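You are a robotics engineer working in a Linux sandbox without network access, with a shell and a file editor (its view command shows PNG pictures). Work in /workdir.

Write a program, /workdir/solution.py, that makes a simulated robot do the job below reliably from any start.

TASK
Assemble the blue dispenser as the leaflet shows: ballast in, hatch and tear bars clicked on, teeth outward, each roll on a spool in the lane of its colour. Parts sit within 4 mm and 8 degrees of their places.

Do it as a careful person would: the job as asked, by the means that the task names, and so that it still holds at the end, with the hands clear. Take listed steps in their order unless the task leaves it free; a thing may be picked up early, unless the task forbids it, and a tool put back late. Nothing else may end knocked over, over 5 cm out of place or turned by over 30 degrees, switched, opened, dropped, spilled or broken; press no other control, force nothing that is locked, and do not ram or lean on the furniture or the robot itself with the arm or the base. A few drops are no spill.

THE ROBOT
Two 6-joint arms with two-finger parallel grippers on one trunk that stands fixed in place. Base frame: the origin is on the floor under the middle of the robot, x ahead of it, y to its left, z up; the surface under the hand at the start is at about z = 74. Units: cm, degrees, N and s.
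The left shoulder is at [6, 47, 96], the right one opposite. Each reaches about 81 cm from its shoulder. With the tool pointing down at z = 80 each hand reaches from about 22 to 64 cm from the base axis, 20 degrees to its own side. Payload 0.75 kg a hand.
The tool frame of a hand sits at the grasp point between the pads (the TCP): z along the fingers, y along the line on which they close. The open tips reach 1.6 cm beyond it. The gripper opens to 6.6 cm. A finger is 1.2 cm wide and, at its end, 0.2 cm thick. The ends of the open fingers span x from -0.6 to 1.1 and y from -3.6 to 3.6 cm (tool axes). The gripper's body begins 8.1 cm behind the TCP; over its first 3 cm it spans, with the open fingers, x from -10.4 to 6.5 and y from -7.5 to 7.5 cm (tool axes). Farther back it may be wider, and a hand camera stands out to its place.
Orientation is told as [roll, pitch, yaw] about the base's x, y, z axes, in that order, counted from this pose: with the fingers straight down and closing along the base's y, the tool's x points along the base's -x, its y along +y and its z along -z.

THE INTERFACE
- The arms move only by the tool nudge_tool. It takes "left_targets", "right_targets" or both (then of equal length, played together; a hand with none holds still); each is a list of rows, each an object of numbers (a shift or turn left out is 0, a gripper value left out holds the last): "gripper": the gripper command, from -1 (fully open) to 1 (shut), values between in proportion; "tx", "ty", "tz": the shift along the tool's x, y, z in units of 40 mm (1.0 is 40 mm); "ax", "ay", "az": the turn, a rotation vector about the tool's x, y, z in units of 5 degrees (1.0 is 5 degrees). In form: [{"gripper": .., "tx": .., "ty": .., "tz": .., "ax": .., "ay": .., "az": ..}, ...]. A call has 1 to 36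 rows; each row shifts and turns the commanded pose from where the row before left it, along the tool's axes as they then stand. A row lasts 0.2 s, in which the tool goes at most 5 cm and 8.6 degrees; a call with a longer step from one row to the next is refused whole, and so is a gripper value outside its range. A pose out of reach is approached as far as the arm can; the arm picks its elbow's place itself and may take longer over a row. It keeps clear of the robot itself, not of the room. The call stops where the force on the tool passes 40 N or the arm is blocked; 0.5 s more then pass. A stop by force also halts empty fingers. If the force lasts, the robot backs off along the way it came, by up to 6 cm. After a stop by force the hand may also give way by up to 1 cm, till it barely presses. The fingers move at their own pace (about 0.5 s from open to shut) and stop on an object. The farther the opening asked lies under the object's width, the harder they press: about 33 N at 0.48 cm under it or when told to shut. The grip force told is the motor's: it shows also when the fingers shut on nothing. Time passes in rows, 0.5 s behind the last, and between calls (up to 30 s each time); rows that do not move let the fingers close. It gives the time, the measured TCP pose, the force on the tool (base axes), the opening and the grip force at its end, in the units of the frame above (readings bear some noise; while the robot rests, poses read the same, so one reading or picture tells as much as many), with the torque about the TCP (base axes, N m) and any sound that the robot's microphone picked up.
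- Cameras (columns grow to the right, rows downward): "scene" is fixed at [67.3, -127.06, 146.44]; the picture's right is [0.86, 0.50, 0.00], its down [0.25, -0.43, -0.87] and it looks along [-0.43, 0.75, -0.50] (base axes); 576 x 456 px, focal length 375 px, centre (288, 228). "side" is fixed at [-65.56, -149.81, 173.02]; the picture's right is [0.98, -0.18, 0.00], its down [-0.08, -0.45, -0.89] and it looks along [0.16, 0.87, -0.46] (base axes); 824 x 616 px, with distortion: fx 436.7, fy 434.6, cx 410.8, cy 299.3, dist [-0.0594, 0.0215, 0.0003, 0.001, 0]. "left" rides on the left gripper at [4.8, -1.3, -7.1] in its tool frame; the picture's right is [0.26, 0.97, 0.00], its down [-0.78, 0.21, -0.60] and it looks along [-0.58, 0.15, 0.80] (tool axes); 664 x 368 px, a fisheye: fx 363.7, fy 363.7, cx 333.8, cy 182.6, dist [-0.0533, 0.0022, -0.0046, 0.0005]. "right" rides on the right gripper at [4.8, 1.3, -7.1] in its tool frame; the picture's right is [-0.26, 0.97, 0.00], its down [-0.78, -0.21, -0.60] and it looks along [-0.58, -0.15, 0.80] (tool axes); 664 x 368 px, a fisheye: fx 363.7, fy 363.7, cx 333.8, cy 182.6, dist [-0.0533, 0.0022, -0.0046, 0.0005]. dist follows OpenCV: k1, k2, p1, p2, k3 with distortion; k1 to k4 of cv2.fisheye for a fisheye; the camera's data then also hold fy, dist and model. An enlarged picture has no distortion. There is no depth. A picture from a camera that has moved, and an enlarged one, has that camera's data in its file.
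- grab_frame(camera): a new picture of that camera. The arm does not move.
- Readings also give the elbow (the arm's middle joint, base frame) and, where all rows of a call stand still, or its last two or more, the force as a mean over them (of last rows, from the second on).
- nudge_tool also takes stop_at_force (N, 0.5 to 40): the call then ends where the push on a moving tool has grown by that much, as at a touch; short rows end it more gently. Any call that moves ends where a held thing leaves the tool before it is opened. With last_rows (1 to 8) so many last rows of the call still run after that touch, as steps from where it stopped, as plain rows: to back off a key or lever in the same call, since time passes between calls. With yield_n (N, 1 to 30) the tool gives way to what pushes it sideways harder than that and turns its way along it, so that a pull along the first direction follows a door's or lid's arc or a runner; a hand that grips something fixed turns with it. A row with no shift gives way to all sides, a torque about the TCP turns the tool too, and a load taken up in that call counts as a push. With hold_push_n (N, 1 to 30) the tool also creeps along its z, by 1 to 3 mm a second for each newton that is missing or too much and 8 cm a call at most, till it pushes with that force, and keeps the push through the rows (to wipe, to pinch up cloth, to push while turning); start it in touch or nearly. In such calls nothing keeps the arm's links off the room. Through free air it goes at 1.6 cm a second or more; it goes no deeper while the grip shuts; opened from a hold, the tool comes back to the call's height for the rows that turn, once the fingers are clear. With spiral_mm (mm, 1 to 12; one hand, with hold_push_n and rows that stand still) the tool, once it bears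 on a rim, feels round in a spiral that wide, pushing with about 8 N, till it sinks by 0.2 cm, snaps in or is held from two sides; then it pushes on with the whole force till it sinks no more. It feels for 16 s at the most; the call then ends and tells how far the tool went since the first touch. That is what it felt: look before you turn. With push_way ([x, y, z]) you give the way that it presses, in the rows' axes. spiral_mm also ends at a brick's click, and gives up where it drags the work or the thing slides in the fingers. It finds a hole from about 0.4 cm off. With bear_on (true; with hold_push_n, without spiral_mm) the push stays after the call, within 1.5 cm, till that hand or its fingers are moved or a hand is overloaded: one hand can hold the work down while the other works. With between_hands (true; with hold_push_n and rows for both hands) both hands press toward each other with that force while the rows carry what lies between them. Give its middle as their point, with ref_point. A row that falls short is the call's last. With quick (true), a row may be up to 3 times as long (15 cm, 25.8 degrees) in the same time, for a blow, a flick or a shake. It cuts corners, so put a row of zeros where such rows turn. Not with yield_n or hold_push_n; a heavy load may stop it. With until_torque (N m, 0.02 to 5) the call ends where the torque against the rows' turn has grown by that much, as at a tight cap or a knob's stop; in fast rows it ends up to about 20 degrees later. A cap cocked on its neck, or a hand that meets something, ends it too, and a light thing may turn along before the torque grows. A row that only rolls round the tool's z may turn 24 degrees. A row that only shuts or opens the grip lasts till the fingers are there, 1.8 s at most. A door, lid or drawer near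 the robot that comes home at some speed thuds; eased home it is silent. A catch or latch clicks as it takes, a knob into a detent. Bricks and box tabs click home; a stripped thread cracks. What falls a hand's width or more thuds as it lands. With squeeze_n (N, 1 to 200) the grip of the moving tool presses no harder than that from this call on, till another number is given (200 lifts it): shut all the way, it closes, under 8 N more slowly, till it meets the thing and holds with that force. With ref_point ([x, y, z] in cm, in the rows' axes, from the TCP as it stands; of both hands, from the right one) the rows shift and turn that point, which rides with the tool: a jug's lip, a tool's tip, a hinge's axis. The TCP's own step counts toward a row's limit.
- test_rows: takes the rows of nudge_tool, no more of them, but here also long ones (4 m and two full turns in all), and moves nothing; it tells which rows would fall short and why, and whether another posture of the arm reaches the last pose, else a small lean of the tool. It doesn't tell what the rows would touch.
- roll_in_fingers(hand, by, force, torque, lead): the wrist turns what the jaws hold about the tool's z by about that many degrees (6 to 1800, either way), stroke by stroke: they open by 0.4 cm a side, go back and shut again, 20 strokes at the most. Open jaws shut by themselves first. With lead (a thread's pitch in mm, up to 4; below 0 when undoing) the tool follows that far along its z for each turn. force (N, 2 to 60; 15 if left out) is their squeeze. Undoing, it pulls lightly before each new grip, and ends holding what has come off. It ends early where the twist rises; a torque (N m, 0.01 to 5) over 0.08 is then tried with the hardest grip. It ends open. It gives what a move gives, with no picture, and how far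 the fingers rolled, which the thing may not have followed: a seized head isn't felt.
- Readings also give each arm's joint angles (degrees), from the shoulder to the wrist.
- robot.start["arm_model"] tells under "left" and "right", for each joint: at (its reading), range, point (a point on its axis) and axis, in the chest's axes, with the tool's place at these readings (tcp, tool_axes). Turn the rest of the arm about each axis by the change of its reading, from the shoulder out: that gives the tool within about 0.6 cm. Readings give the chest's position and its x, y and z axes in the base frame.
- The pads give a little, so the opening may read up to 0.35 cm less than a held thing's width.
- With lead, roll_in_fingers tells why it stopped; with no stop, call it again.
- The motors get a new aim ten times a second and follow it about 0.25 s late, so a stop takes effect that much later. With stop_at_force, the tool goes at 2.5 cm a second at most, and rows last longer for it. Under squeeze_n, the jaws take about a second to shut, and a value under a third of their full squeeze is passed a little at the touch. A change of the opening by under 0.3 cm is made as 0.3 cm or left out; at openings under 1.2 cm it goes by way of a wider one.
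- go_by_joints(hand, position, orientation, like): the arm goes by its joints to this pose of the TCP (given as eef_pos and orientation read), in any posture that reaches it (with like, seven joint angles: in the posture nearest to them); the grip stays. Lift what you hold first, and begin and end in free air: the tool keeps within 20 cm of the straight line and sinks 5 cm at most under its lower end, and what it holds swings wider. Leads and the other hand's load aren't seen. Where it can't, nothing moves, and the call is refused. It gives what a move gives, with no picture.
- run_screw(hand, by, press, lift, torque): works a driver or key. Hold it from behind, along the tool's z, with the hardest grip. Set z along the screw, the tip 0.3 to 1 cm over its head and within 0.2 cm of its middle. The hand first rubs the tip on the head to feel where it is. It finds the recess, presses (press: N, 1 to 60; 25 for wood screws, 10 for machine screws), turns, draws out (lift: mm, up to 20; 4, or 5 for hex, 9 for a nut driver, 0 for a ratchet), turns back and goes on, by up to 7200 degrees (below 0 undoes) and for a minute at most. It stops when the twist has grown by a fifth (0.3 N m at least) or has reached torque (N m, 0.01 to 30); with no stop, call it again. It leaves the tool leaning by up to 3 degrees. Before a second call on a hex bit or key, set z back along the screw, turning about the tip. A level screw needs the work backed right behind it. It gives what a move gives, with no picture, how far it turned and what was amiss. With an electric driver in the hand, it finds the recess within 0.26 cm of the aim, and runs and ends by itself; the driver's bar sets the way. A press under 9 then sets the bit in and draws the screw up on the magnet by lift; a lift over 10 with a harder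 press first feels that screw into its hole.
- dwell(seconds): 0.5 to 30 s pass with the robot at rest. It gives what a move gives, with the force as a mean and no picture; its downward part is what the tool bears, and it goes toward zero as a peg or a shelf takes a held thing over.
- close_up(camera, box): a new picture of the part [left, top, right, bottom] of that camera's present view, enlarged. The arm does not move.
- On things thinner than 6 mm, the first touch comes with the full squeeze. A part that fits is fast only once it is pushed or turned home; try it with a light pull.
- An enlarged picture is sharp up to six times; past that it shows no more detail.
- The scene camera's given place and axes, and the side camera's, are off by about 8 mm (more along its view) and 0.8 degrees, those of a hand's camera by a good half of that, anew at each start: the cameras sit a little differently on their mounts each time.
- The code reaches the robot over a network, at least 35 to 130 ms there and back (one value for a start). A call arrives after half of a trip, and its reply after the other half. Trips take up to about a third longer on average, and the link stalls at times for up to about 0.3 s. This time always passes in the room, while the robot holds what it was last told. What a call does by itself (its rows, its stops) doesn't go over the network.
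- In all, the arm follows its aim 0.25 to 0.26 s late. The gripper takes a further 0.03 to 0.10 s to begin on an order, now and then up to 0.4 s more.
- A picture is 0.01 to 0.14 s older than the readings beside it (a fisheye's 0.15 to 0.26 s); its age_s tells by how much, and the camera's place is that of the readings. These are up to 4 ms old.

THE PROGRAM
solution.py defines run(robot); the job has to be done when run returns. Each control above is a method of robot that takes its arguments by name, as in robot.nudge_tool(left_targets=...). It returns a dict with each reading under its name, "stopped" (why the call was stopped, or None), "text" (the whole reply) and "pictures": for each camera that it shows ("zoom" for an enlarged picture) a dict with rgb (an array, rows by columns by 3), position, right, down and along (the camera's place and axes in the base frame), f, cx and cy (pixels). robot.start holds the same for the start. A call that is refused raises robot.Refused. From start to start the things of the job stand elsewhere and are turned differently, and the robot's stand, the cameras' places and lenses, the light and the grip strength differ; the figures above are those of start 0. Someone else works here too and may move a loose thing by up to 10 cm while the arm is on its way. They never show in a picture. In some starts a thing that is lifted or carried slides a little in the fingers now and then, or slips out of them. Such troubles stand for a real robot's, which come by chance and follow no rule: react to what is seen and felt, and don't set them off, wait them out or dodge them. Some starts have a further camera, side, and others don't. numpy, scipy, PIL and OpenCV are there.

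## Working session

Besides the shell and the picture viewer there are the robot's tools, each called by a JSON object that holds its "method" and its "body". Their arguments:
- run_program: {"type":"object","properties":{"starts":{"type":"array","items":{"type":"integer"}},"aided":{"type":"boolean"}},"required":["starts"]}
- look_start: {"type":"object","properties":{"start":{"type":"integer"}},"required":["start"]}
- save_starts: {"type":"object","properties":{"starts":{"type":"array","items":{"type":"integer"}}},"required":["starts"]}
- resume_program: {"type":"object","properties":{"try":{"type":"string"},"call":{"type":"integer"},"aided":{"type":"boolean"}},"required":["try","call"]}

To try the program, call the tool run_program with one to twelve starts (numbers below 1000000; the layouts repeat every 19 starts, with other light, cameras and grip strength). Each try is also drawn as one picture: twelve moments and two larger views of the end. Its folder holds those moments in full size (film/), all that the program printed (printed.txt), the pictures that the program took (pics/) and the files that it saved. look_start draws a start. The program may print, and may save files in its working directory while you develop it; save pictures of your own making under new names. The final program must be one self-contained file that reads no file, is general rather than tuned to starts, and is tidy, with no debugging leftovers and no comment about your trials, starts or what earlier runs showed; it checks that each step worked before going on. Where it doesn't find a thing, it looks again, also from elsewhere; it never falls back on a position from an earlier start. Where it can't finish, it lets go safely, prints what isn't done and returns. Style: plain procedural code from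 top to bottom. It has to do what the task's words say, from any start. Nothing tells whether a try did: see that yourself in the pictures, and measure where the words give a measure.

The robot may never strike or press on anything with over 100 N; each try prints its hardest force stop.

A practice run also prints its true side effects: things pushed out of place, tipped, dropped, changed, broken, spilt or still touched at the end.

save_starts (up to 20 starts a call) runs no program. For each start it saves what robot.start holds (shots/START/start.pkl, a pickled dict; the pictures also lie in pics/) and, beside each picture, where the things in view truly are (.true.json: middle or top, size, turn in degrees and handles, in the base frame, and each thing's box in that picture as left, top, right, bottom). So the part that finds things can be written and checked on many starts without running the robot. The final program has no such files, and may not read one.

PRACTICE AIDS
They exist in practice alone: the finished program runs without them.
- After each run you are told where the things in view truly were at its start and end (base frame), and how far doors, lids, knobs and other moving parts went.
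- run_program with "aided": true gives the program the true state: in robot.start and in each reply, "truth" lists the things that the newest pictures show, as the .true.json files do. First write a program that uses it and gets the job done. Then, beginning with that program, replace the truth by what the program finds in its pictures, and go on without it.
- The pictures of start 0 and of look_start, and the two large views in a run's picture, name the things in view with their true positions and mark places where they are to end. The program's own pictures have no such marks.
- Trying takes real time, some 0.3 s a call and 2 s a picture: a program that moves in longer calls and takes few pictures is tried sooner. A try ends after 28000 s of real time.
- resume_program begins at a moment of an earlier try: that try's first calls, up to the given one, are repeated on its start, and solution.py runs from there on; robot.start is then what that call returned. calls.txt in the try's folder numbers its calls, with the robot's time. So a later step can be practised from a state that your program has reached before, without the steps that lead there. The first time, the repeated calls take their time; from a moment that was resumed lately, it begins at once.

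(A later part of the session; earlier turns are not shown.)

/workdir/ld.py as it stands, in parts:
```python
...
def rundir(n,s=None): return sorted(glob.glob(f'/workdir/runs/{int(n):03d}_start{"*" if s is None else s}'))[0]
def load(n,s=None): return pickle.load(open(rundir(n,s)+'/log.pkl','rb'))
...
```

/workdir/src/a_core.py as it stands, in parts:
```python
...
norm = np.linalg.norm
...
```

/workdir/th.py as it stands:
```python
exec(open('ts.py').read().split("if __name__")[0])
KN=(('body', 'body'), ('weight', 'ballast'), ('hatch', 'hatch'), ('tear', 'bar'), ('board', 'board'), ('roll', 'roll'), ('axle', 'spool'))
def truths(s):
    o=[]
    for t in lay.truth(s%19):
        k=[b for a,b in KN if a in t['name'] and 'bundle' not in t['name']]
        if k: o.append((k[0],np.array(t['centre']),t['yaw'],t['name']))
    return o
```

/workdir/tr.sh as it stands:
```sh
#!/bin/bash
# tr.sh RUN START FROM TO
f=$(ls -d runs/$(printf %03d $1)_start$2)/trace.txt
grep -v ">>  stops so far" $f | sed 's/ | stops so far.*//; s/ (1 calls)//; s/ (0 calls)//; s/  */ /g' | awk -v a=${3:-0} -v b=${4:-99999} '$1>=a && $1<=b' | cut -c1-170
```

```bash
cd /workdir && cat ts.py | head -40; cat ld.py; cat ts5.py; for s in 21 22 23 25 26 27 28 29 31 32 33; do echo "== $s"; ./tr.sh 27 $s | grep -E "DROP|inspect [a-z]+ \[.*\(|take_stock|recover|!!|slipped" | grep -v -- "-> \[\]" | cut -c1-190 | head -24; done
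```

```text
exec(open('ld.py').read())
import time,lay
def setup_run(run,s,cp=None):
    L=load(run,s)
    f=sorted(glob.glob(rundir(run,s)+'/cp_*.pkl'))[0] if cp is None else rundir(run,s)+'/cp_%04d.pkl'%cp
    arm,state,n=pickle.load(open(f,'rb'));ARM.update(arm);STATE.clear();STATE.update(state)
    return L
def ortho(P,z=TABLE,tr=lambda p:p['rgb']):
    st=np.array([np.where(s[...,None],r,np.nan) for r,s in (on_plan(p,tr(p).astype(np.float32),z) for p in P)])
    return np.nan_to_num(np.nanmedian(st,0)),(~np.isnan(st[...,0])).sum(0)
def viewgrid(a): return np.ascontiguousarray(a[20:200,20:310][::-1,::-1])
if __name__=='__main__':
  ims=[]
  for s in range(10):
    L=setup_run(19,s);P=[pic(e) for e in L if e['kind']=='pic' and e['tag']=='survey']
    o,n=ortho(P);ims.append(viewgrid(o[...,::-1]).astype(np.uint8))
    if s<2: ims.append(viewgrid(cv2.applyColorMap((n*40).clip(0,255).astype(np.uint8),cv2.COLORMAP_JET)))
  mont(ims,'v/a.png',3,620)
import glob,pickle,sys
for f in sorted(glob.glob('/workdir/src/[a-z]_*.py')): exec(open(f).read())
np.set_printoptions(precision=2,suppress=True,linewidth=220)
from mont import mont
def rundir(n,s=None): return sorted(glob.glob(f'/workdir/runs/{int(n):03d}_start{"*" if s is None else s}'))[0]
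def load(n,s=None): return pickle.load(open(rundir(n,s)+'/log.pkl','rb'))
def pic(e):
    p=dict(e['pic']);p['rgb']=cv2.imdecode(p['png'],1);p['maps']={}
    p['smooth']=cv2.GaussianBlur(np.sqrt(p['rgb'].astype(np.float32)+10),(0,0),0.8);return p
def bgr(p,g=0.8): return np.ascontiguousarray((255*(p['rgb'][...,::-1]/255.)**g).astype(np.uint8))
def draw(m,p,T,img=None,col=(0,0,255)):
    a=bgr(p) if img is None else img
    s=visible(m,p,T)
    if len(s['points']):
        for u,v in project(p,apply(T,s['points'])): cv2.circle(a,(int(round(u)),int(round(v))),1,col,-1)
    return a
exec(open('th.py').read())
for s in map(int,sys.argv[2:]):
    L=setup_run(sys.argv[1],s);P=[pic(e) for e in L if e['kind']=='pic' and str(e['tag']).strip() in('survey','take_survey')][:15];TR=truths(s%19);STATE['things']=STATE['things'][:1]
    STATE['clutter']=STATE['clutter']*1.;STATE['tabletop']=np.zeros(GRID,bool);t0=time.time();take_stock(P)
    err=[(t['kind'],min(norm(d[1][:2]-t['T'][:2,3]) for d in TR if d[0]==t['kind'])) for t in STATE['things'][1:]]
    print(s,'%.0fs'%(time.time()-t0),len(STATE['things']),'worst %s %.1f'%max(err,key=lambda e:e[1]),flush=True)
== 21
 66 take_stock body[50,-3] roll[41,29] roll[73,-36] roll[57,27] spool[46,14] spool[56,14] spool[66,14] board[56,14] hatch[41,-23] ballast[59,-21] bar[47,-45] bar[50,-19] 
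 89 !! take the hatch is not where it was
 89 recover
 125 inspect hatch [ 34.38 -30.42] -> [('hatch', array([ 34.3, -30.4, 74. , 0. , 0. , 97.9]), np.False_)] (4 calls)
 125 take_stock body[50,-3] roll[41,29] roll[73,-36] roll[57,27] spool[46,14] spool[56,14] spool[66,14] board[56,14] ballast[45,-2] bar[47,-45] bar[50,-19] bar[51,-32] ha
 166 DROP ('bar', 2, 'lift') [ 47.24 -44.5 78.01]
 168 !! take the bar slipped out of the fingers
 168 recover
 220 inspect bar [ 64.5 -64.5] -> [('bar', array([ 59.7, -60. , 74.5, 67.4, 62.3, 72.3]), np.True_)] (4 calls)
 220 take_stock body[50,-3] roll[41,29] roll[73,-36] roll[57,27] spool[46,14] spool[56,14] spool[66,14] board[56,14] ballast[45,-2] bar[50,-19] bar[51,-32] hatch[45,-2] b
 275 !! take the bar is not where it was
 275 recover
 311 inspect bar [ 47.09 -44.53] -> [('bar', array([ 47.3, -44.5, 74. , 0. , 0. , 169. ]), np.False_)] (4 calls)
 311 take_stock body[50,-3] roll[41,29] roll[73,-36] roll[57,27] spool[46,14] spool[56,14] spool[66,14] board[56,14] ballast[45,-2] bar[40,-7] bar[41,-2] hatch[45,-2] bar
 442 !! push_home the roll does not slide down its spool
 442 !! slip_on the roll does not slide down its spool
 442 recover
 473 take_stock body[50,-3] roll[41,29] reel[54,2] roll[55,14] spool[55,14] spool[66,14] board[56,14] ballast[45,-2] bar[40,-7] bar[40,-2] hatch[45,-2] bar[41,4]
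 587 DROP ('reel', 7, 'lift') [64.69 13.82 79.88]
 589 !! take the reel slipped out of the fingers
 589 recover
 625 inspect roll [64.64 13.49] -> [('roll', array([ 64.2, 13.8, 76.6, -0.2, 0.2, -40. ]), np.True_)] (5 calls)
 629 inspect spool [64.21 13.71] -> [('spool', array([64.3, 13.7, 76.7, 0. , 0. , 70.1]), np.False_)] (4 calls)
 629 take_stock body[50,-3] reel[54,2] reel[54,-3] board[56,14] ballast[45,-2] bar[40,-7] bar[41,-2] hatch[45,-2] bar[41,4] roll[64,14] spool[64,14] (9 calls)
== 22
 65 take_stock body[48,-9] roll[32,18] roll[51,-32] roll[57,21] spool[37,6] spool[47,7] spool[57,9] board[47,7] hatch[61,-50] ballast[32,-12] bar[40,-35] bar[34,-29] bar[
 103 DROP ('hatch', 1, 'lift') [ 60.8 -49.98 77.86]
 105 !! take the hatch slipped out of the fingers
 105 recover
 141 inspect hatch [ 60.9 -50.15] -> [('hatch', array([ 60.7, -49.8, 74.2, 7.7, -2.2, -15.8]), np.True_)] (4 calls)
 141 take_stock body[48,-9] roll[32,18] roll[51,-32] roll[57,21] spool[37,6] spool[47,7] spool[57,9] board[47,7] ballast[42,-11] bar[40,-35] bar[34,-29] bar[63,-25] hatch
 342 !! push_home the roll does not slide down its spool
 342 !! slip_on the roll does not slide down its spool
 342 recover
 374 take_stock body[48,-9] roll[32,18] roll[38,5] roll[57,21] spool[38,6] spool[47,7] spool[57,9] board[47,7] ballast[42,-10] bar[38,-11] bar[39,-17] bar[37,-6] hatch[42
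 522 !! push_home the roll does not slide down its spool
 522 !! slip_on the roll does not slide down its spool
 522 recover
 553 take_stock body[48,-10] roll[32,18] reel[50,-3] roll[37,6] spool[38,6] spool[57,9] board[47,7] ballast[42,-11] bar[38,-12] bar[39,-17] bar[37,-6] hatch[42,-11]
 669 DROP ('reel', 7, 'lift') [56.96 10.26 80.25]
 671 !! take the reel slipped out of the fingers
 671 recover
 707 inspect roll [56.84 11.07] -> [('roll', array([ 56.9, 10.5, 76.7, 0.3, 0.3, -50. ]), np.True_)] (5 calls)
 711 inspect spool [56.87 10.15] -> [('spool', array([ 57. , 10.5, 77.4, 4.8, -1.8, -10. ]), np.True_)] (4 calls)
 711 take_stock body[47,-10] reel[50,-3] reel[51,-9] board[47,7] ballast[42,-11] bar[38,-11] bar[39,-17] bar[37,-6] hatch[42,-11] roll[57,10] spool[57,10] (9 calls)
== 23
 66 take_stock body[51,-0] roll[41,31] roll[63,26] roll[53,-31] spool[44,18] spool[63,14] spool[34,9] board[53,16] hatch[65,-10] ballast[37,-29] bar[30,-17] bar[38,-12] b
 76 DROP ('ballast', 0, 'lift') [ 36.87 -29.53 78.01]
 78 !! take the ballast slipped out of the fingers
 78 recover
 114 inspect ballast [ 36.39 -29.56] -> [('ballast', array([ 36.4, -29.7, 75.3, 157. , -82.1, 4.8]), np.True_)] (4 calls)
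 114 take_stock body[51,-0] roll[41,31] roll[63,26] roll[53,-31] spool[44,18] spool[63,14] spool[34,9] board[53,16] hatch[65,-10] bar[30,-17] bar[38,-12] bar[37,-19] ball
 140 !! seize the fingers missed the ballast
 140 !! pass_over the fingers missed the ballast
 140 recover
 173 take_stock body[51,-0] roll[41,31] roll[63,26] roll[53,-31] spool[44,18] spool[63,14] spool[34,9] board[53,16] hatch[65,-10] bar[30,-17] bar[38,-12] bar[37,-19] ball
 185 !! seize the fingers missed the ballast
 185 !! pass_over the fingers missed the ballast
 185 recover
 218 take_stock body[51,-0] roll[41,31] roll[63,26] roll[53,-31] spool[44,18] spool[63,14] spool[34,9] board[53,16] hatch[65,-10] bar[30,-17] bar[38,-12] bar[37,-19] ball
 228 !! seize the fingers missed the ballast
 228 !! pass_over the fingers missed the ballast
 228 recover
 261 take_stock body[51,-0] roll[41,31] roll[63,26] roll[53,-31] spool[44,18] spool[63,14] spool[34,9] board[53,16] hatch[65,-10] bar[30,-17] bar[38,-12] bar[37,-19] ball
 272 !! seize the fingers missed the ballast
 272 !! pass_over the fingers missed the ballast
 272 recover
 305 take_stock body[51,-0] roll[41,31] roll[63,26] roll[53,-31] spool[44,18] spool[63,14] spool[34,9] board[53,16] hatch[65,-10] bar[30,-17] bar[38,-12] bar[37,-19] ball
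 315 !! seize the fingers missed the ballast
 315 !! pass_over the fingers missed the ballast
== 25
 66 take_stock body[57,-14] roll[32,17] roll[74,-39] roll[46,19] spool[38,5] spool[48,7] spool[58,24] board[48,7] hatch[59,-30] ballast[41,-30] bar[40,-13] bar[57,-49] ba
 200 DROP ('bar', 4, 'carry') [ 56.24 -38.57 83.1 ]
 202 !! line_up the bar slipped out of the fingers
 202 recover
 238 inspect bar [ 56.37 -37.93] -> [('bar', array([ 56.3, -38.4, 74.9, -23.7, -0.1, -0.1]), np.True_)] (4 calls)
 238 take_stock body[57,-14] roll[32,17] roll[74,-39] roll[46,19] spool[38,5] spool[48,7] spool[58,24] board[48,7] hatch[52,-16] ballast[52,-16] bar[50,-23] bar[46,-13] b
 240 !! take the bar is not where it was
 240 recover
 276 inspect bar [ 56.18 -32.92] -> [('bar', array([ 56.1, -32.9, 74. , 0. , 0. , 178.2]), np.False_)] (4 calls)
 276 take_stock body[57,-14] roll[32,17] roll[74,-39] roll[46,19] spool[38,5] spool[48,7] spool[58,24] board[48,7] hatch[52,-16] ballast[52,-16] bar[50,-23] bar[46,-13] b
 506 DROP ('reel', 7, 'carry') [31.11 3.95 84.15]
 508 !! pass_over the reel slipped out of the fingers
 508 recover
 555 inspect spool [53. -3.] -> [('spool', array([ 56.2, -9. , 81.8, -83. , 6.2, -14.5]), np.True_)] (4 calls)
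 570 inspect roll [ 69.5 -10.5] -> [('roll', array([ 73.1, -8.5, 80. , -65. , 56.4, -64.1]), np.True_)] (6 calls)
 570 take_stock body[57,-14] reel[58,-7] reel[60,-12] board[48,7] hatch[52,-16] ballast[52,-16] bar[50,-23] bar[46,-13] bar[48,-18] spool[56,-9] roll[73,-8] (31 calls)
 570 recover
 606 inspect roll [73.08 -8.47] -> [('roll', array([ 72.4, -5.3, 80.2, -64. , 55.6, -64.3]), np.True_)] (4 calls)
 610 inspect spool [73.08 -8.47] -> [('spool', array([ 74. , -2.4, 78.6, -86.9, -11.3, 11.5]), np.True_)] (4 calls)
 610 take_stock body[57,-14] reel[58,-7] reel[60,-12] board[48,7] hatch[52,-16] ballast[52,-16] bar[50,-23] bar[46,-13] bar[48,-18] roll[72,-5] spool[74,-2] (8 calls)
 610 recover
 658 inspect roll [74.5 -2.5] -> [('roll', array([ 75.2, -2.1, 80.1, -83.6, -14.5, 16. ]), np.True_)] (5 calls)
 662 inspect spool [74.5 -2.5] -> [('spool', array([ 75.2, -1.9, 77.5, 17.5, -114.1, -122.1]), np.True_)] (4 calls)
 662 take_stock body[57,-14] reel[58,-7] reel[60,-12] board[48,7] hatch[52,-16] ballast[52,-16] bar[50,-23] bar[46,-13] bar[48,-18] roll[75,-2] spool[75,-2] (20 calls)
== 26
 66 take_stock body[53,5] roll[38,34] roll[63,-37] roll[57,34] spool[52,22] spool[42,20] spool[35,-4] board[42,20] hatch[56,-18] ballast[45,-20] bar[31,-15] bar[54,-11] b
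 197 DROP ('bar', 3, 'lift') [47.92 -8.92 77.52]
 199 !! take the bar slipped out of the fingers
 199 recover
 235 inspect bar [47.57 -8.5 ] -> [('bar', array([ 43.4, -2.2, 74.5, 52. , -43.6, -83.4]), np.True_)] (4 calls)
 235 take_stock body[53,5] roll[38,34] roll[63,-37] roll[57,34] spool[52,22] spool[42,20] spool[35,-4] board[42,20] hatch[48,5] ballast[48,5] bar[44,-1] bar[54,-11] bar[4
 235 !! make_room no grasp brings the bar to its place
 235 recover
 267 take_stock body[53,5] roll[38,34] roll[63,-37] roll[57,34] spool[52,22] spool[42,20] spool[35,-4] board[42,20] hatch[48,5] ballast[48,5] bar[44,-1] bar[54,-11] bar[4
 267 !! make_room no grasp brings the bar to its place
 267 recover
 303 inspect bar [47.65 -8.43] -> [('bar', array([ 48.3, -9.1, 74.9, 22.9, -72.2, -122.9]), np.True_)] (4 calls)
 303 take_stock body[53,5] roll[38,34] roll[63,-37] roll[57,34] spool[52,22] spool[42,20] spool[35,-4] board[42,20] hatch[48,5] ballast[48,5] bar[44,-1] bar[54,-11] bar[4
 305 !! take the bar is not where it was
 305 recover
 341 inspect bar [47.63 -8.45] -> [('bar', array([ 48.1, -8.9, 74. , -0. , -0. , -140.7]), np.False_)] (4 calls)
 341 take_stock body[53,5] roll[38,34] roll[63,-37] roll[57,34] spool[52,22] spool[42,20] spool[35,-4] board[42,20] hatch[48,5] ballast[48,5] bar[44,-1] bar[54,-11] bar[4
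 674 DROP ('reel', 7, 'carry') [ 40.51 25.69 110.3 ]
 676 !! pass_over the reel slipped out of the fingers
 676 recover
 718 inspect roll [43. 31.] -> [('roll', array([ 43.1, 29.2, 76.1, -0.6, -9.6, -151.3]), np.True_)] (4 calls)
 722 inspect spool [43. 31.] -> [('spool', array([ 45.2, 31. , 79. , -2.4, 11.9, 149.5]), np.True_)] (4 calls)
 722 take_stock body[53,5] reel[57,11] reel[57,5] board[41,21] hatch[48,5] ballast[48,5] bar[44,-1] bar[44,5] bar[43,10] roll[43,29] spool[45,31] (15 calls)
== 27
 65 take_stock body[39,-8] roll[43,24] roll[51,-48] roll[70,19] spool[35,12] spool[55,6] spool[45,9] board[45,9] hatch[33,-38] ballast[50,-31] bar[53,-16] bar[40,-42] bar
 99 DROP ('hatch', 1, 'carry') [ 37.84 -25.68 88.07]
 101 !! line_up the hatch slipped out of the fingers
 101 recover
 137 inspect hatch [ 44.36 -30.23] -> [('hatch', array([ 44.6, -30.3, 74. , -0. , -0. , -144.6]), np.False_)] (4 calls)
 137 take_stock body[39,-8] roll[43,24] roll[51,-48] roll[70,19] spool[35,12] spool[55,6] spool[45,9] board[45,9] ballast[34,-7] bar[53,-16] bar[40,-42] bar[36,-25] hatch
== 28
 65 take_stock body[43,-0] roll[30,26] roll[56,32] roll[52,-40] spool[39,15] spool[49,15] spool[29,14] board[39,15] hatch[49,-20] ballast[35,-32] bar[43,-24] bar[60,-8] b
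 75 DROP ('ballast', 0, 'carry') [ 41.34 -19.07 88.66]
 77 !! line_up the ballast slipped out of the fingers
 77 recover
 117 inspect ballast [ 42. -17.5] -> [('ballast', array([ 44.8, -16.7, 74.6, 4.3, 7.1, 15.9]), np.True_)] (4 calls)
 117 take_stock body[43,-0] roll[30,26] roll[56,32] roll[52,-40] spool[39,15] spool[49,15] spool[29,14] board[39,15] hatch[49,-20] bar[43,-24] bar[60,-8] bar[61,-17] ball
 119 !! take the ballast is not where it was
 119 recover
 155 inspect ballast [ 41.37 -19.14] -> [('ballast', array([ 41.4, -19.1, 75.2, 163.3, 75.3, -1.1]), np.True_)] (4 calls)
 155 take_stock body[43,-0] roll[30,26] roll[56,32] roll[52,-40] spool[39,15] spool[49,15] spool[29,14] board[39,15] hatch[49,-20] bar[43,-24] bar[60,-8] bar[61,-17] ball
 173 !! seize the fingers missed the ballast
 173 !! pass_over the fingers missed the ballast
 173 recover
 206 take_stock body[43,-0] roll[30,26] roll[56,32] roll[52,-40] spool[39,15] spool[49,15] spool[29,14] board[39,15] hatch[49,-20] bar[43,-24] bar[60,-8] bar[61,-17] ball
 217 !! seize the fingers missed the ballast
 217 !! pass_over the fingers missed the ballast
 217 recover
 250 take_stock body[43,-0] roll[30,26] roll[56,32] roll[52,-40] spool[39,15] spool[49,15] spool[29,14] board[39,15] hatch[49,-20] bar[43,-24] bar[60,-8] bar[61,-17] ball
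 260 !! seize the fingers missed the ballast
 260 !! pass_over the fingers missed the ballast
 260 recover
 293 take_stock body[43,-0] roll[30,26] roll[56,32] roll[52,-40] spool[39,15] spool[49,15] spool[29,14] board[39,15] hatch[49,-20] bar[43,-24] bar[60,-8] bar[61,-17] ball
 303 !! seize the fingers missed the ballast
 303 !! pass_over the fingers missed the ballast
== 29
 66 take_stock body[54,1] roll[37,34] roll[52,31] roll[56,-35] spool[34,20] spool[54,19] spool[32,5] board[44,19] hatch[37,-13] ballast[36,-24] bar[34,-39] bar[29,-27] ba
 212 DROP ('bar', 4, 'lift') [ 46.38 -16.4 78.05]
 214 !! take the bar slipped out of the fingers
 214 recover
 250 inspect bar [ 46.54 -16.23] -> [('bar', array([ 46.5, -16.5, 74. , 0. , 0. , 89.3]), np.False_)] (4 calls)
 250 take_stock body[54,1] roll[37,34] roll[52,31] roll[56,-35] spool[34,20] spool[54,19] spool[32,5] board[44,19] hatch[54,-5] ballast[54,-5] bar[55,-9] bar[49,-9] bar[4
 314 DROP ('reel', 5, 'lift') [33.8 20.26 80.38]
 316 !! take the reel slipped out of the fingers
 316 recover
 352 inspect roll [33.87 20.37] -> [('roll', array([ 33.8, 20.1, 76.7, -2.6, -5.6, 160.1]), np.True_)] (5 calls)
 356 inspect spool [33.08 21.09] -> [('spool', array([ 33.8, 20. , 77.3, 1.2, -7.1, 160. ]), np.True_)] (4 calls)
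 356 take_stock body[54,1] roll[37,34] roll[52,31] spool[54,19] spool[32,5] board[44,19] hatch[54,-5] ballast[54,-5] bar[55,-9] bar[49,-9] bar[60,-9] roll[34,20] spool[34
 572 !! line_up a pose is out of the left arm's reach
 572 recover
 604 take_stock body[54,1] reel[30,42] reel[54,4] board[44,20] hatch[54,-5] ballast[54,-5] bar[55,-9] bar[49,-9] bar[60,-9] reel[48,4]
 605 !! line_up a pose is out of the left arm's reach
 605 recover
 637 take_stock body[54,1] reel[30,42] reel[54,4] board[44,20] hatch[54,-5] ballast[54,-5] bar[55,-9] bar[49,-9] bar[60,-9] reel[48,4]
 638 !! line_up a pose is out of the left arm's reach
 638 recover
 670 take_stock body[54,1] reel[29,42] reel[54,4] board[44,20] hatch[54,-5] ballast[54,-5] bar[55,-9] bar[49,-9] bar[60,-9] reel[48,4]
 671 !! line_up a pose is out of the left arm's reach
 671 recover
 703 take_stock body[54,1] reel[29,42] reel[54,4] board[44,20] hatch[54,-5] ballast[54,-5] bar[55,-9] bar[49,-9] bar[60,-9] reel[48,4]
== 31
 65 take_stock body[50,-15] roll[45,19] roll[66,22] roll[64,-48] spool[37,3] spool[57,7] spool[34,-31] board[47,5] hatch[68,-19] ballast[50,-35] bar[46,-42] bar[34,-53] b
 234 !! peek the spool is not where it was
 234 !! peek the spool is not where it was
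 234 !! slip_on the spool is not where it was
 234 recover
 272 inspect spool [37.55 2.78] -> [('spool', array([ 37.6, 3.1, 76.7, 0. , 0. , -10. ]), np.False_)] (5 calls)
 276 inspect spool [ 34.32 -31.26] -> [('spool', array([ 34.7, -31.1, 76.2, 0. , 0. , -80. ]), np.False_)] (4 calls)
 276 take_stock body[49,-15] roll[45,19] roll[66,22] roll[28,-47] spool[57,7] board[47,5] hatch[44,-14] ballast[44,-14] bar[39,-19] bar[40,-13] bar[41,-7] spool[38,3] spo
 279 !! peek the spool is not where it was
 279 !! peek the spool is not where it was
 279 !! slip_on the spool is not where it was
 279 recover
 281 !! take_survey the roll slipped out of the fingers
 281 !! recover the roll slipped out of the fingers
 281 recover
 318 inspect spool [37.75 3.52] -> [('spool', array([ 37.7, 3. , 76.7, -0. , -0. , -130. ]), np.False_)] (5 calls)
 325 inspect spool [ 34.71 -31.12] -> [('spool', array([ 37.7, 3. , 76.7, -0. , -0. , -130. ]), np.False_)] (4 calls)
 329 inspect roll [ 35.5 -31. ] -> [('roll', array([ 38.5, -26.8, 77.5, 12.8, -23.2, 98.8]), np.True_)] (4 calls)
 333 inspect spool [ 35.5 -31. ] -> [('spool', array([ 37.9, -26.7, 77.8, 24. , 2.7, 19.8]), np.True_)] (4 calls)
 333 take_stock body[49,-15] roll[45,19] roll[66,22] spool[57,7] board[47,5] hatch[44,-14] ballast[44,-14] bar[39,-19] bar[40,-13] bar[41,-7] spool[38,3] roll[38,-27] spo
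 335 !! take the spool is not where it was
 335 !! stand_spool the spool is not where it was
 335 recover
 387 take_stock body[49,-15] roll[45,19] roll[66,22] spool[57,7] board[47,5] hatch[44,-14] ballast[44,-14] bar[39,-19] bar[40,-13] bar[41,-7] spool[38,3] roll[38,-27] (20
== 32
 66 take_stock body[47,-1] roll[50,30] roll[54,-33] roll[67,29] spool[42,18] spool[51,17] spool[62,15] board[51,16] hatch[39,-19] ballast[33,-6] bar[62,-43] bar[64,-35] b
 211 DROP ('bar', 4, 'carry') [ 61.29 -27.23 82.97]
 213 !! line_up the bar slipped out of the fingers
 213 recover
 247 inspect bar [ 61.22 -27.09] -> [('bar', array([ 39.8, -9.3, 81.1, 0. , 0. , -11.6]), False)] (2 calls)
 251 inspect bar [ 61.09 -27.14] -> [('bar', array([ 60.9, -27.9, 74.8, 27.6, 73.7, 124.3]), np.True_)] (4 calls)
 251 take_stock body[47,-1] roll[50,30] roll[54,-33] roll[67,29] spool[42,18] spool[51,17] spool[62,15] board[51,16] hatch[46,-6] ballast[46,-6] bar[45,-10] bar[40,-9] ba
 254 !! take the bar is not where it was
 254 recover
 290 inspect bar [ 61.28 -27. ] -> [('bar', array([ 61.1, -27.3, 74. , 0. , 0. , -39.3]), np.False_)] (4 calls)
 290 take_stock body[47,-1] roll[50,30] roll[54,-33] roll[67,29] spool[42,18] spool[51,17] spool[62,15] board[51,16] hatch[46,-6] ballast[46,-6] bar[45,-10] bar[40,-9] ba
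 408 !! take the roll is not where it was
 408 !! slip_on the roll is not where it was
 408 recover
 444 inspect roll [69.27 23.9 ] -> [('roll', array([ 69.2, 23.9, 75.5, 0. , 0. , 160. ]), np.False_)] (5 calls)
 444 take_stock body[47,-1] roll[50,30] reel[43,4] spool[51,17] spool[62,15] board[51,16] hatch[46,-7] ballast[46,-7] bar[46,-11] bar[40,-9] bar[51,-12] roll[69,24] (5 ca
 483 DROP ('reel', 6, 'lift') [60.31 14.85 80.14]
 485 !! take the reel slipped out of the fingers
 485 recover
 521 inspect roll [60.33 14.44] -> [('roll', array([60.3, 14.9, 76.8, 0.2, 0.1, 90. ]), np.True_)] (5 calls)
 525 inspect spool [60.42 14.82] -> [('spool', array([60.3, 15. , 77.3, -3.5, 4.4, 89.9]), np.True_)] (4 calls)
 525 take_stock body[47,-1] roll[50,30] reel[43,4] spool[51,17] board[51,16] hatch[46,-7] ballast[46,-7] bar[46,-11] bar[40,-9] bar[51,-12] roll[60,15] spool[60,15] (9 ca
 748 recover
 781 take_stock body[47,-1] reel[67,-41] reel[43,4] board[50,17] hatch[46,-6] ballast[46,-6] bar[45,-10] bar[40,-9] bar[51,-12] reel[48,3]
== 33
 66 take_stock body[53,7] roll[27,37] roll[52,-27] roll[42,37] spool[58,25] spool[48,25] spool[38,25] board[48,25] hatch[28,6] ballast[38,-14] bar[65,-23] bar[35,-22] bar
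 517 DROP ('reel', 7, 'late') [57.89 3.27 97.51]
 519 !! line_up the reel slipped out of the fingers
 519 recover
 593 take_stock body[52,7] reel[54,13] reel[56,8] board[48,25] hatch[48,4] ballast[48,4] bar[44,3] bar[46,-2] bar[41,8] (42 calls)
 593 recover
 657 inspect roll [39. 5.] -> [('roll', array([ 45. , 8.9, 84.2, -21.3, 113.2, -117.1]), np.True_)] (5 calls)
 672 take_stock body[52,7] reel[54,13] reel[56,8] board[48,25] hatch[48,4] ballast[48,4] bar[44,3] bar[46,-2] bar[41,8] roll[45,9] (47 calls)
 672 recover
 709 inspect roll [44.99 8.92] -> [('roll', array([52.1, 12.3, 81.2, 87.4, 16.7, 17.1]), np.True_)] (5 calls)
 732 take_stock body[52,7] reel[54,13] reel[56,8] board[48,25] hatch[48,4] ballast[48,4] bar[44,3] bar[46,-2] bar[41,8] roll[52,12] (28 calls)
 732 recover
 769 inspect spool [44.99 8.92] -> [('spool', array([ 50.4, 11.6, 80.8, 21.2, -114.9, -116.8]), np.True_)] (5 calls)
 769 take_stock body[52,7] reel[54,13] reel[56,8] board[48,25] hatch[48,4] ballast[48,4] bar[44,3] bar[46,-2] bar[41,8] roll[52,12] spool[50,12] (5 calls)
 769 recover
 800 take_stock body[52,7] reel[54,13] reel[56,8] board[48,25] hatch[48,4] ballast[48,4] bar[44,3] bar[46,-2] bar[41,8] roll[52,12] spool[50,12]
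```

```bash
cd /workdir && cat > mkb.py <<'E'
exec(open('th.py').read())
import re
cases=[]
for s in (21,22,23,25,26,27,28,29,31,32,33):
    L=load('27',s); tr=open(rundir('27',s)+'/trace.txt').read().split('\n')
    for l in tr:
        m=re.match(r'\s*(\d+)\s+inspect (\w+) \[\s*([-\d.]+)\s+([-\d.]+)\s*\] -> (.*)\((\d+) calls',l)
        if not m: continue
        n,kind,x,y,res,c=m.groups();n=int(n);c=int(c)
        E=[e for e in L if e['kind']=='pic' and n-c<e['n']<=n]
        if not E: continue
        nm={b:a for a,b in KN}[kind]
        T=[t for e in E for t in e['truth'] if nm in t['name'] and 'bundle' not in t['name']]
        T=sorted(T,key=lambda t:norm(np.array(t['centre'][:2])-(float(x),float(y))))[:1]
        cases.append(dict(s=s,n=n,kind=kind,place=np.array([float(x),float(y)]),E=E,truth=T))
        if len(E)==2: print(len(cases)-1,s,n,kind,x,y,len(E),[{k:v for k,v in t.items() if k not in('box','name','handles')} for t in T])
pickle.dump(cases,open('insp.pkl','wb'));print(len(cases))
E
python3 mkb.py
```

```text
0 21 125 hatch 34.38 -30.42 2 [{'centre': [34.8, -29.9, 74.9], 'size': [10.8, 3.8, 1.8], 'yaw': 99.0, 'tilt': 0, 'foot_top_z': [74.0, 75.8]}]
5 21 212 bar 55.5 -53.5 2 [{'centre': [47.9, -43.6, 74.5], 'size': [3.4, 2.0, 1.1], 'yaw': 170.0, 'tilt': 0, 'foot_top_z': [74.0, 75.1]}]
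8 21 220 bar 64.5 -64.5 2 [{'centre': [47.9, -43.6, 74.5], 'size': [3.4, 2.0, 1.1], 'yaw': 170.0, 'tilt': 0, 'foot_top_z': [74.0, 75.1]}]
9 21 311 bar 47.09 -44.53 2 [{'centre': [47.9, -43.6, 74.5], 'size': [3.4, 2.0, 1.1], 'yaw': 170.0, 'tilt': 0, 'foot_top_z': [74.0, 75.1]}]
10 21 625 roll 64.64 13.49 2 [{'centre': [63.8, 14.9, 76.7], 'size': [10.8, 10.8, 3.0], 'yaw': -9.0, 'tilt': 0, 'foot_top_z': [75.2, 78.2]}]
11 21 629 spool 64.21 13.71 2 [{'centre': [63.8, 14.8, 76.7], 'size': [7.5, 7.5, 4.4], 'yaw': 81.0, 'tilt': 0, 'foot_top_z': [74.5, 78.9]}]
12 22 141 hatch 60.9 -50.15 2 [{'centre': [60.9, -49.5, 74.9], 'size': [10.8, 3.8, 1.8], 'yaw': 164.0, 'tilt': 0, 'foot_top_z': [74.0, 75.8]}]
13 22 707 roll 56.84 11.07 2 [{'centre': [56.2, 10.9, 76.7], 'size': [10.8, 10.8, 3.0], 'yaw': -13.0, 'tilt': 0, 'foot_top_z': [75.2, 78.2]}]
14 22 711 spool 56.87 10.15 2 [{'centre': [56.3, 10.9, 77.4], 'size': [7.5, 7.5, 4.4], 'yaw': 100.0, 'tilt': 5, 'foot_top_z': [74.8, 80.0]}]
15 23 114 ballast 36.39 -29.56 2 [{'centre': [36.4, -29.8, 75.0], 'size': [9.8, 2.8, 2.1], 'yaw': 125.0, 'tilt': 0, 'foot_top_z': [74.0, 76.1]}]
16 25 238 bar 56.37 -37.93 2 [{'centre': [56.1, -38.5, 74.5], 'size': [3.4, 2.0, 1.1], 'yaw': -177.0, 'tilt': 0, 'foot_top_z': [74.0, 75.1]}]
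17 25 276 bar 56.18 -32.92 2 [{'centre': [55.9, -32.8, 74.5], 'size': [3.4, 2.0, 1.1], 'yaw': 178.0, 'tilt': 0, 'foot_top_z': [74.0, 75.1]}]
18 25 544 roll 31.16 3.98 2 [{'centre': [57.7, -7.3, 81.0], 'size': [10.8, 10.8, 3.0], 'yaw': 24.0, 'tilt': 90, 'foot_top_z': [73.6, 88.5]}]
20 25 551 roll 53. -3. 2 [{'centre': [57.7, -7.3, 81.0], 'size': [10.8, 10.8, 3.0], 'yaw': 24.0, 'tilt': 90, 'foot_top_z': [73.6, 88.5]}]
21 25 555 spool 53. -3. 2 [{'centre': [57.7, -7.3, 81.2], 'size': [7.5, 7.5, 4.4], 'yaw': -156.0, 'tilt': 90, 'foot_top_z': [76.9, 85.5]}]
22 25 560 roll 46. 25. 2 [{'centre': [57.7, -7.3, 81.0], 'size': [10.8, 10.8, 3.0], 'yaw': 24.0, 'tilt': 90, 'foot_top_z': [73.6, 88.5]}]
25 25 570 roll 69.5 -10.5 2 [{'centre': [60.0, -12.3, 81.1], 'size': [10.8, 10.8, 3.0], 'yaw': -156.0, 'tilt': 90, 'foot_top_z': [73.5, 88.6]}]
26 25 606 roll 73.08 -8.47 2 [{'centre': [60.0, -12.3, 81.1], 'size': [10.8, 10.8, 3.0], 'yaw': -156.0, 'tilt': 90, 'foot_top_z': [73.5, 88.6]}]
27 25 610 spool 73.08 -8.47 2 [{'centre': [60.0, -12.4, 81.2], 'size': [7.5, 7.5, 4.4], 'yaw': -156.0, 'tilt': 90, 'foot_top_z': [76.2, 86.2]}]
28 25 647 roll 73.95 -2.4 2 [{'centre': [57.7, -7.3, 81.0], 'size': [10.8, 10.8, 3.0], 'yaw': 24.0, 'tilt': 90, 'foot_top_z': [73.6, 88.5]}]
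29 25 653 spool 73.95 -2.4 2 [{'centre': [57.7, -7.3, 81.2], 'size': [7.5, 7.5, 4.4], 'yaw': -156.0, 'tilt': 90, 'foot_top_z': [76.9, 85.5]}]
30 25 658 roll 74.5 -2.5 2 [{'centre': [57.7, -7.3, 81.0], 'size': [10.8, 10.8, 3.0], 'yaw': 24.0, 'tilt': 90, 'foot_top_z': [73.6, 88.5]}]
31 25 662 spool 74.5 -2.5 2 [{'centre': [57.7, -7.3, 81.2], 'size': [7.5, 7.5, 4.4], 'yaw': -156.0, 'tilt': 90, 'foot_top_z': [76.9, 85.5]}]
32 25 699 roll 75.17 -1.92 2 [{'centre': [57.7, -7.3, 81.0], 'size': [10.8, 10.8, 3.0], 'yaw': 24.0, 'tilt': 90, 'foot_top_z': [73.6, 88.5]}]
33 25 705 spool 75.17 -1.92 2 [{'centre': [57.7, -7.3, 81.2], 'size': [7.5, 7.5, 4.4], 'yaw': -156.0, 'tilt': 90, 'foot_top_z': [76.9, 85.5]}]
34 25 711 roll 75.5 -1.5 2 [{'centre': [57.7, -7.3, 81.0], 'size': [10.8, 10.8, 3.0], 'yaw': 24.0, 'tilt': 90, 'foot_top_z': [73.6, 88.5]}]
35 25 717 spool 75.5 -1.5 2 [{'centre': [57.7, -7.3, 81.2], 'size': [7.5, 7.5, 4.4], 'yaw': -156.0, 'tilt': 90, 'foot_top_z': [76.9, 85.5]}]
37 25 724 spool 53. -3.5 2 [{'centre': [57.7, -7.3, 81.2], 'size': [7.5, 7.5, 4.4], 'yaw': -156.0, 'tilt': 90, 'foot_top_z': [76.9, 85.5]}]
40 25 766 roll 75.17 -1.92 2 [{'centre': [57.7, -7.3, 81.0], 'size': [10.8, 10.8, 3.0], 'yaw': 24.0, 'tilt': 90, 'foot_top_z': [73.6, 88.5]}]
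41 25 772 roll 75.5 -1.5 2 [{'centre': [57.7, -7.3, 81.0], 'size': [10.8, 10.8, 3.0], 'yaw': 24.0, 'tilt': 90, 'foot_top_z': [73.6, 88.5]}]
42 25 777 roll 59.5 0. 2 [{'centre': [57.7, -7.3, 81.0], 'size': [10.8, 10.8, 3.0], 'yaw': 24.0, 'tilt': 90, 'foot_top_z': [73.6, 88.5]}]
43 25 781 roll 72. -20.5 2 [{'centre': [60.0, -12.3, 81.1], 'size': [10.8, 10.8, 3.0], 'yaw': -156.0, 'tilt': 90, 'foot_top_z': [73.5, 88.6]}]
44 26 235 bar 47.57 -8.5 2 [{'centre': [47.8, -8.7, 74.5], 'size': [3.4, 2.0, 1.1], 'yaw': -142.0, 'tilt': 0, 'foot_top_z': [74.0, 75.1]}]
45 26 303 bar 47.65 -8.43 2 [{'centre': [47.8, -8.7, 74.5], 'size': [3.4, 2.0, 1.1], 'yaw': -142.0, 'tilt': 0, 'foot_top_z': [74.0, 75.1]}]
46 26 341 bar 47.63 -8.45 2 [{'centre': [47.8, -8.7, 74.5], 'size': [3.4, 2.0, 1.1], 'yaw': -142.0, 'tilt': 0, 'foot_top_z': [74.0, 75.1]}]
50 26 718 roll 43. 31. 2 [{'centre': [43.1, 29.3, 76.1], 'size': [10.8, 10.8, 3.0], 'yaw': 72.0, 'tilt': 7, 'foot_top_z': [73.8, 78.5]}]
51 26 722 spool 43. 31. 2 [{'centre': [45.2, 30.9, 79.0], 'size': [7.5, 7.5, 4.4], 'yaw': 22.0, 'tilt': 173, 'foot_top_z': [76.3, 81.7]}]
52 27 137 hatch 44.36 -30.23 2 [{'centre': [44.4, -30.0, 74.9], 'size': [10.8, 3.8, 1.8], 'yaw': -145.0, 'tilt': 0, 'foot_top_z': [74.0, 75.8]}]
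55 28 117 ballast 42. -17.5 2 [{'centre': [41.0, -19.0, 75.0], 'size': [9.8, 2.8, 2.1], 'yaw': -131.0, 'tilt': 0, 'foot_top_z': [74.0, 76.1]}]
56 28 155 ballast 41.37 -19.14 2 [{'centre': [41.0, -19.0, 75.0], 'size': [9.8, 2.8, 2.1], 'yaw': -131.0, 'tilt': 0, 'foot_top_z': [74.0, 76.1]}]
57 29 250 bar 46.54 -16.23 2 [{'centre': [45.8, -16.5, 74.5], 'size': [3.4, 2.0, 1.1], 'yaw': 90.0, 'tilt': 0, 'foot_top_z': [74.0, 75.1]}]
58 29 352 roll 33.87 20.37 2 [{'centre': [33.0, 20.0, 76.7], 'size': [10.8, 10.8, 3.0], 'yaw': -38.0, 'tilt': 0, 'foot_top_z': [75.2, 78.2]}]
59 29 356 spool 33.08 21.09 2 [{'centre': [32.9, 19.9, 77.4], 'size': [7.5, 7.5, 4.4], 'yaw': 95.0, 'tilt': 5, 'foot_top_z': [74.9, 79.9]}]
60 31 272 spool 37.55 2.78 2 [{'centre': [38.1, 3.0, 76.7], 'size': [7.5, 7.5, 4.4], 'yaw': 101.0, 'tilt': 0, 'foot_top_z': [74.5, 78.9]}]
61 31 276 spool 34.32 -31.26 2 [{'centre': [34.8, -31.1, 76.2], 'size': [7.5, 7.5, 4.4], 'yaw': -89.0, 'tilt': 0, 'foot_top_z': [74.0, 78.4]}]
62 31 318 spool 37.75 3.52 2 [{'centre': [38.1, 3.0, 76.7], 'size': [7.5, 7.5, 4.4], 'yaw': 101.0, 'tilt': 0, 'foot_top_z': [74.5, 78.9]}]
64 31 325 spool 34.71 -31.12 2 [{'centre': [38.1, 3.0, 76.7], 'size': [7.5, 7.5, 4.4], 'yaw': 101.0, 'tilt': 0, 'foot_top_z': [74.5, 78.9]}]
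65 31 329 roll 35.5 -31. 2 [{'centre': [38.8, -26.9, 77.5], 'size': [10.8, 10.8, 3.0], 'yaw': -26.0, 'tilt': 23, 'foot_top_z': [73.5, 81.6]}]
66 31 333 spool 35.5 -31. 2 [{'centre': [38.1, 3.0, 76.7], 'size': [7.5, 7.5, 4.4], 'yaw': 101.0, 'tilt': 0, 'foot_top_z': [74.5, 78.9]}]
68 31 373 spool 35.5 -15. 2 [{'centre': [38.1, 3.0, 76.7], 'size': [7.5, 7.5, 4.4], 'yaw': 101.0, 'tilt': 0, 'foot_top_z': [74.5, 78.9]}]
69 31 377 spool 62. -24. 2 [{'centre': [57.7, 6.9, 76.7], 'size': [7.5, 7.5, 4.4], 'yaw': 101.0, 'tilt': 0, 'foot_top_z': [74.5, 78.9]}]
75 31 589 spool 53. -3. 2 [{'centre': [54.5, -10.2, 81.2], 'size': [7.5, 7.5, 4.4], 'yaw': -10.0, 'tilt': 90, 'foot_top_z': [76.2, 86.2]}]
77 32 251 bar 61.09 -27.14 2 [{'centre': [61.4, -27.1, 74.5], 'size': [3.4, 2.0, 1.1], 'yaw': -39.0, 'tilt': 0, 'foot_top_z': [74.0, 75.1]}]
78 32 290 bar 61.28 -27. 2 [{'centre': [61.4, -27.1, 74.5], 'size': [3.4, 2.0, 1.1], 'yaw': -39.0, 'tilt': 0, 'foot_top_z': [74.0, 75.1]}]
79 32 444 roll 69.27 23.9 2 [{'centre': [69.4, 24.2, 75.5], 'size': [10.8, 10.8, 3.0], 'yaw': -161.0, 'tilt': 0, 'foot_top_z': [74.0, 77.0]}]
80 32 521 roll 60.33 14.44 2 [{'centre': [60.5, 15.2, 76.7], 'size': [10.8, 10.8, 3.0], 'yaw': 166.0, 'tilt': 0, 'foot_top_z': [75.2, 78.2]}]
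81 32 525 spool 60.42 14.82 2 [{'centre': [60.5, 15.3, 77.4], 'size': [7.5, 7.5, 4.4], 'yaw': 77.0, 'tilt': 5, 'foot_top_z': [74.8, 79.9]}]
84 33 561 roll 63. -2. 2 [{'centre': [55.7, 8.8, 81.0], 'size': [10.8, 10.8, 3.0], 'yaw': -156.0, 'tilt': 90, 'foot_top_z': [73.9, 88.2]}]
85 33 566 spool 63. -2. 2 [{'centre': [55.7, 8.7, 81.2], 'size': [7.5, 7.5, 4.4], 'yaw': 24.0, 'tilt': 90, 'foot_top_z': [77.3, 85.1]}]
89 33 578 spool 40. 1. 2 [{'centre': [50.1, 0.4, 82.1], 'size': [7.5, 7.5, 4.4], 'yaw': -149.0, 'tilt': 170, 'foot_top_z': [79.1, 85.2]}]
96 33 630 roll 58.05 3.2 2 [{'centre': [55.7, 8.8, 81.0], 'size': [10.8, 10.8, 3.0], 'yaw': -156.0, 'tilt': 90, 'foot_top_z': [73.9, 88.2]}]
97 33 635 spool 58.05 3.2 2 [{'centre': [55.7, 8.7, 81.2], 'size': [7.5, 7.5, 4.4], 'yaw': 24.0, 'tilt': 90, 'foot_top_z': [77.3, 85.1]}]
98 33 641 roll 61. -2.5 2 [{'centre': [50.1, 0.3, 83.6], 'size': [10.8, 10.8, 3.0], 'yaw': -125.0, 'tilt': 177, 'foot_top_z': [81.8, 85.5]}]
99 33 647 spool 61. -2.5 2 [{'centre': [50.1, 0.4, 82.1], 'size': [7.5, 7.5, 4.4], 'yaw': -149.0, 'tilt': 170, 'foot_top_z': [79.1, 85.2]}]
102 33 657 roll 39. 5. 2 [{'centre': [50.1, 0.3, 83.6], 'size': [10.8, 10.8, 3.0], 'yaw': -125.0, 'tilt': 177, 'foot_top_z': [81.8, 85.5]}]
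103 33 661 spool 39. 5. 2 [{'centre': [50.1, 0.4, 82.1], 'size': [7.5, 7.5, 4.4], 'yaw': -149.0, 'tilt': 170, 'foot_top_z': [79.1, 85.2]}]
104 33 665 spool 72. 47.5 2 [{'centre': [53.5, 13.6, 81.2], 'size': [7.5, 7.5, 4.4], 'yaw': -156.0, 'tilt': 90, 'foot_top_z': [76.9, 85.5]}]
106 33 672 spool 35.5 -53.5 2 [{'centre': [50.1, 0.4, 82.1], 'size': [7.5, 7.5, 4.4], 'yaw': -149.0, 'tilt': 170, 'foot_top_z': [79.1, 85.2]}]
107 33 709 roll 44.99 8.92 2 [{'centre': [53.5, 13.7, 81.0], 'size': [10.8, 10.8, 3.0], 'yaw': 24.0, 'tilt': 90, 'foot_top_z': [73.5, 88.6]}]
109 33 715 spool 39. 3.5 2 [{'centre': [50.1, 0.4, 82.1], 'size': [7.5, 7.5, 4.4], 'yaw': -149.0, 'tilt': 170, 'foot_top_z': [79.1, 85.2]}]
111 33 723 spool 24.5 24. 2 [{'centre': [53.5, 13.6, 81.2], 'size': [7.5, 7.5, 4.4], 'yaw': -156.0, 'tilt': 90, 'foot_top_z': [76.9, 85.5]}]
115 33 769 spool 44.99 8.92 2 [{'centre': [53.5, 13.6, 81.2], 'size': [7.5, 7.5, 4.4], 'yaw': -156.0, 'tilt': 90, 'foot_top_z': [76.9, 85.5]}]
116
```

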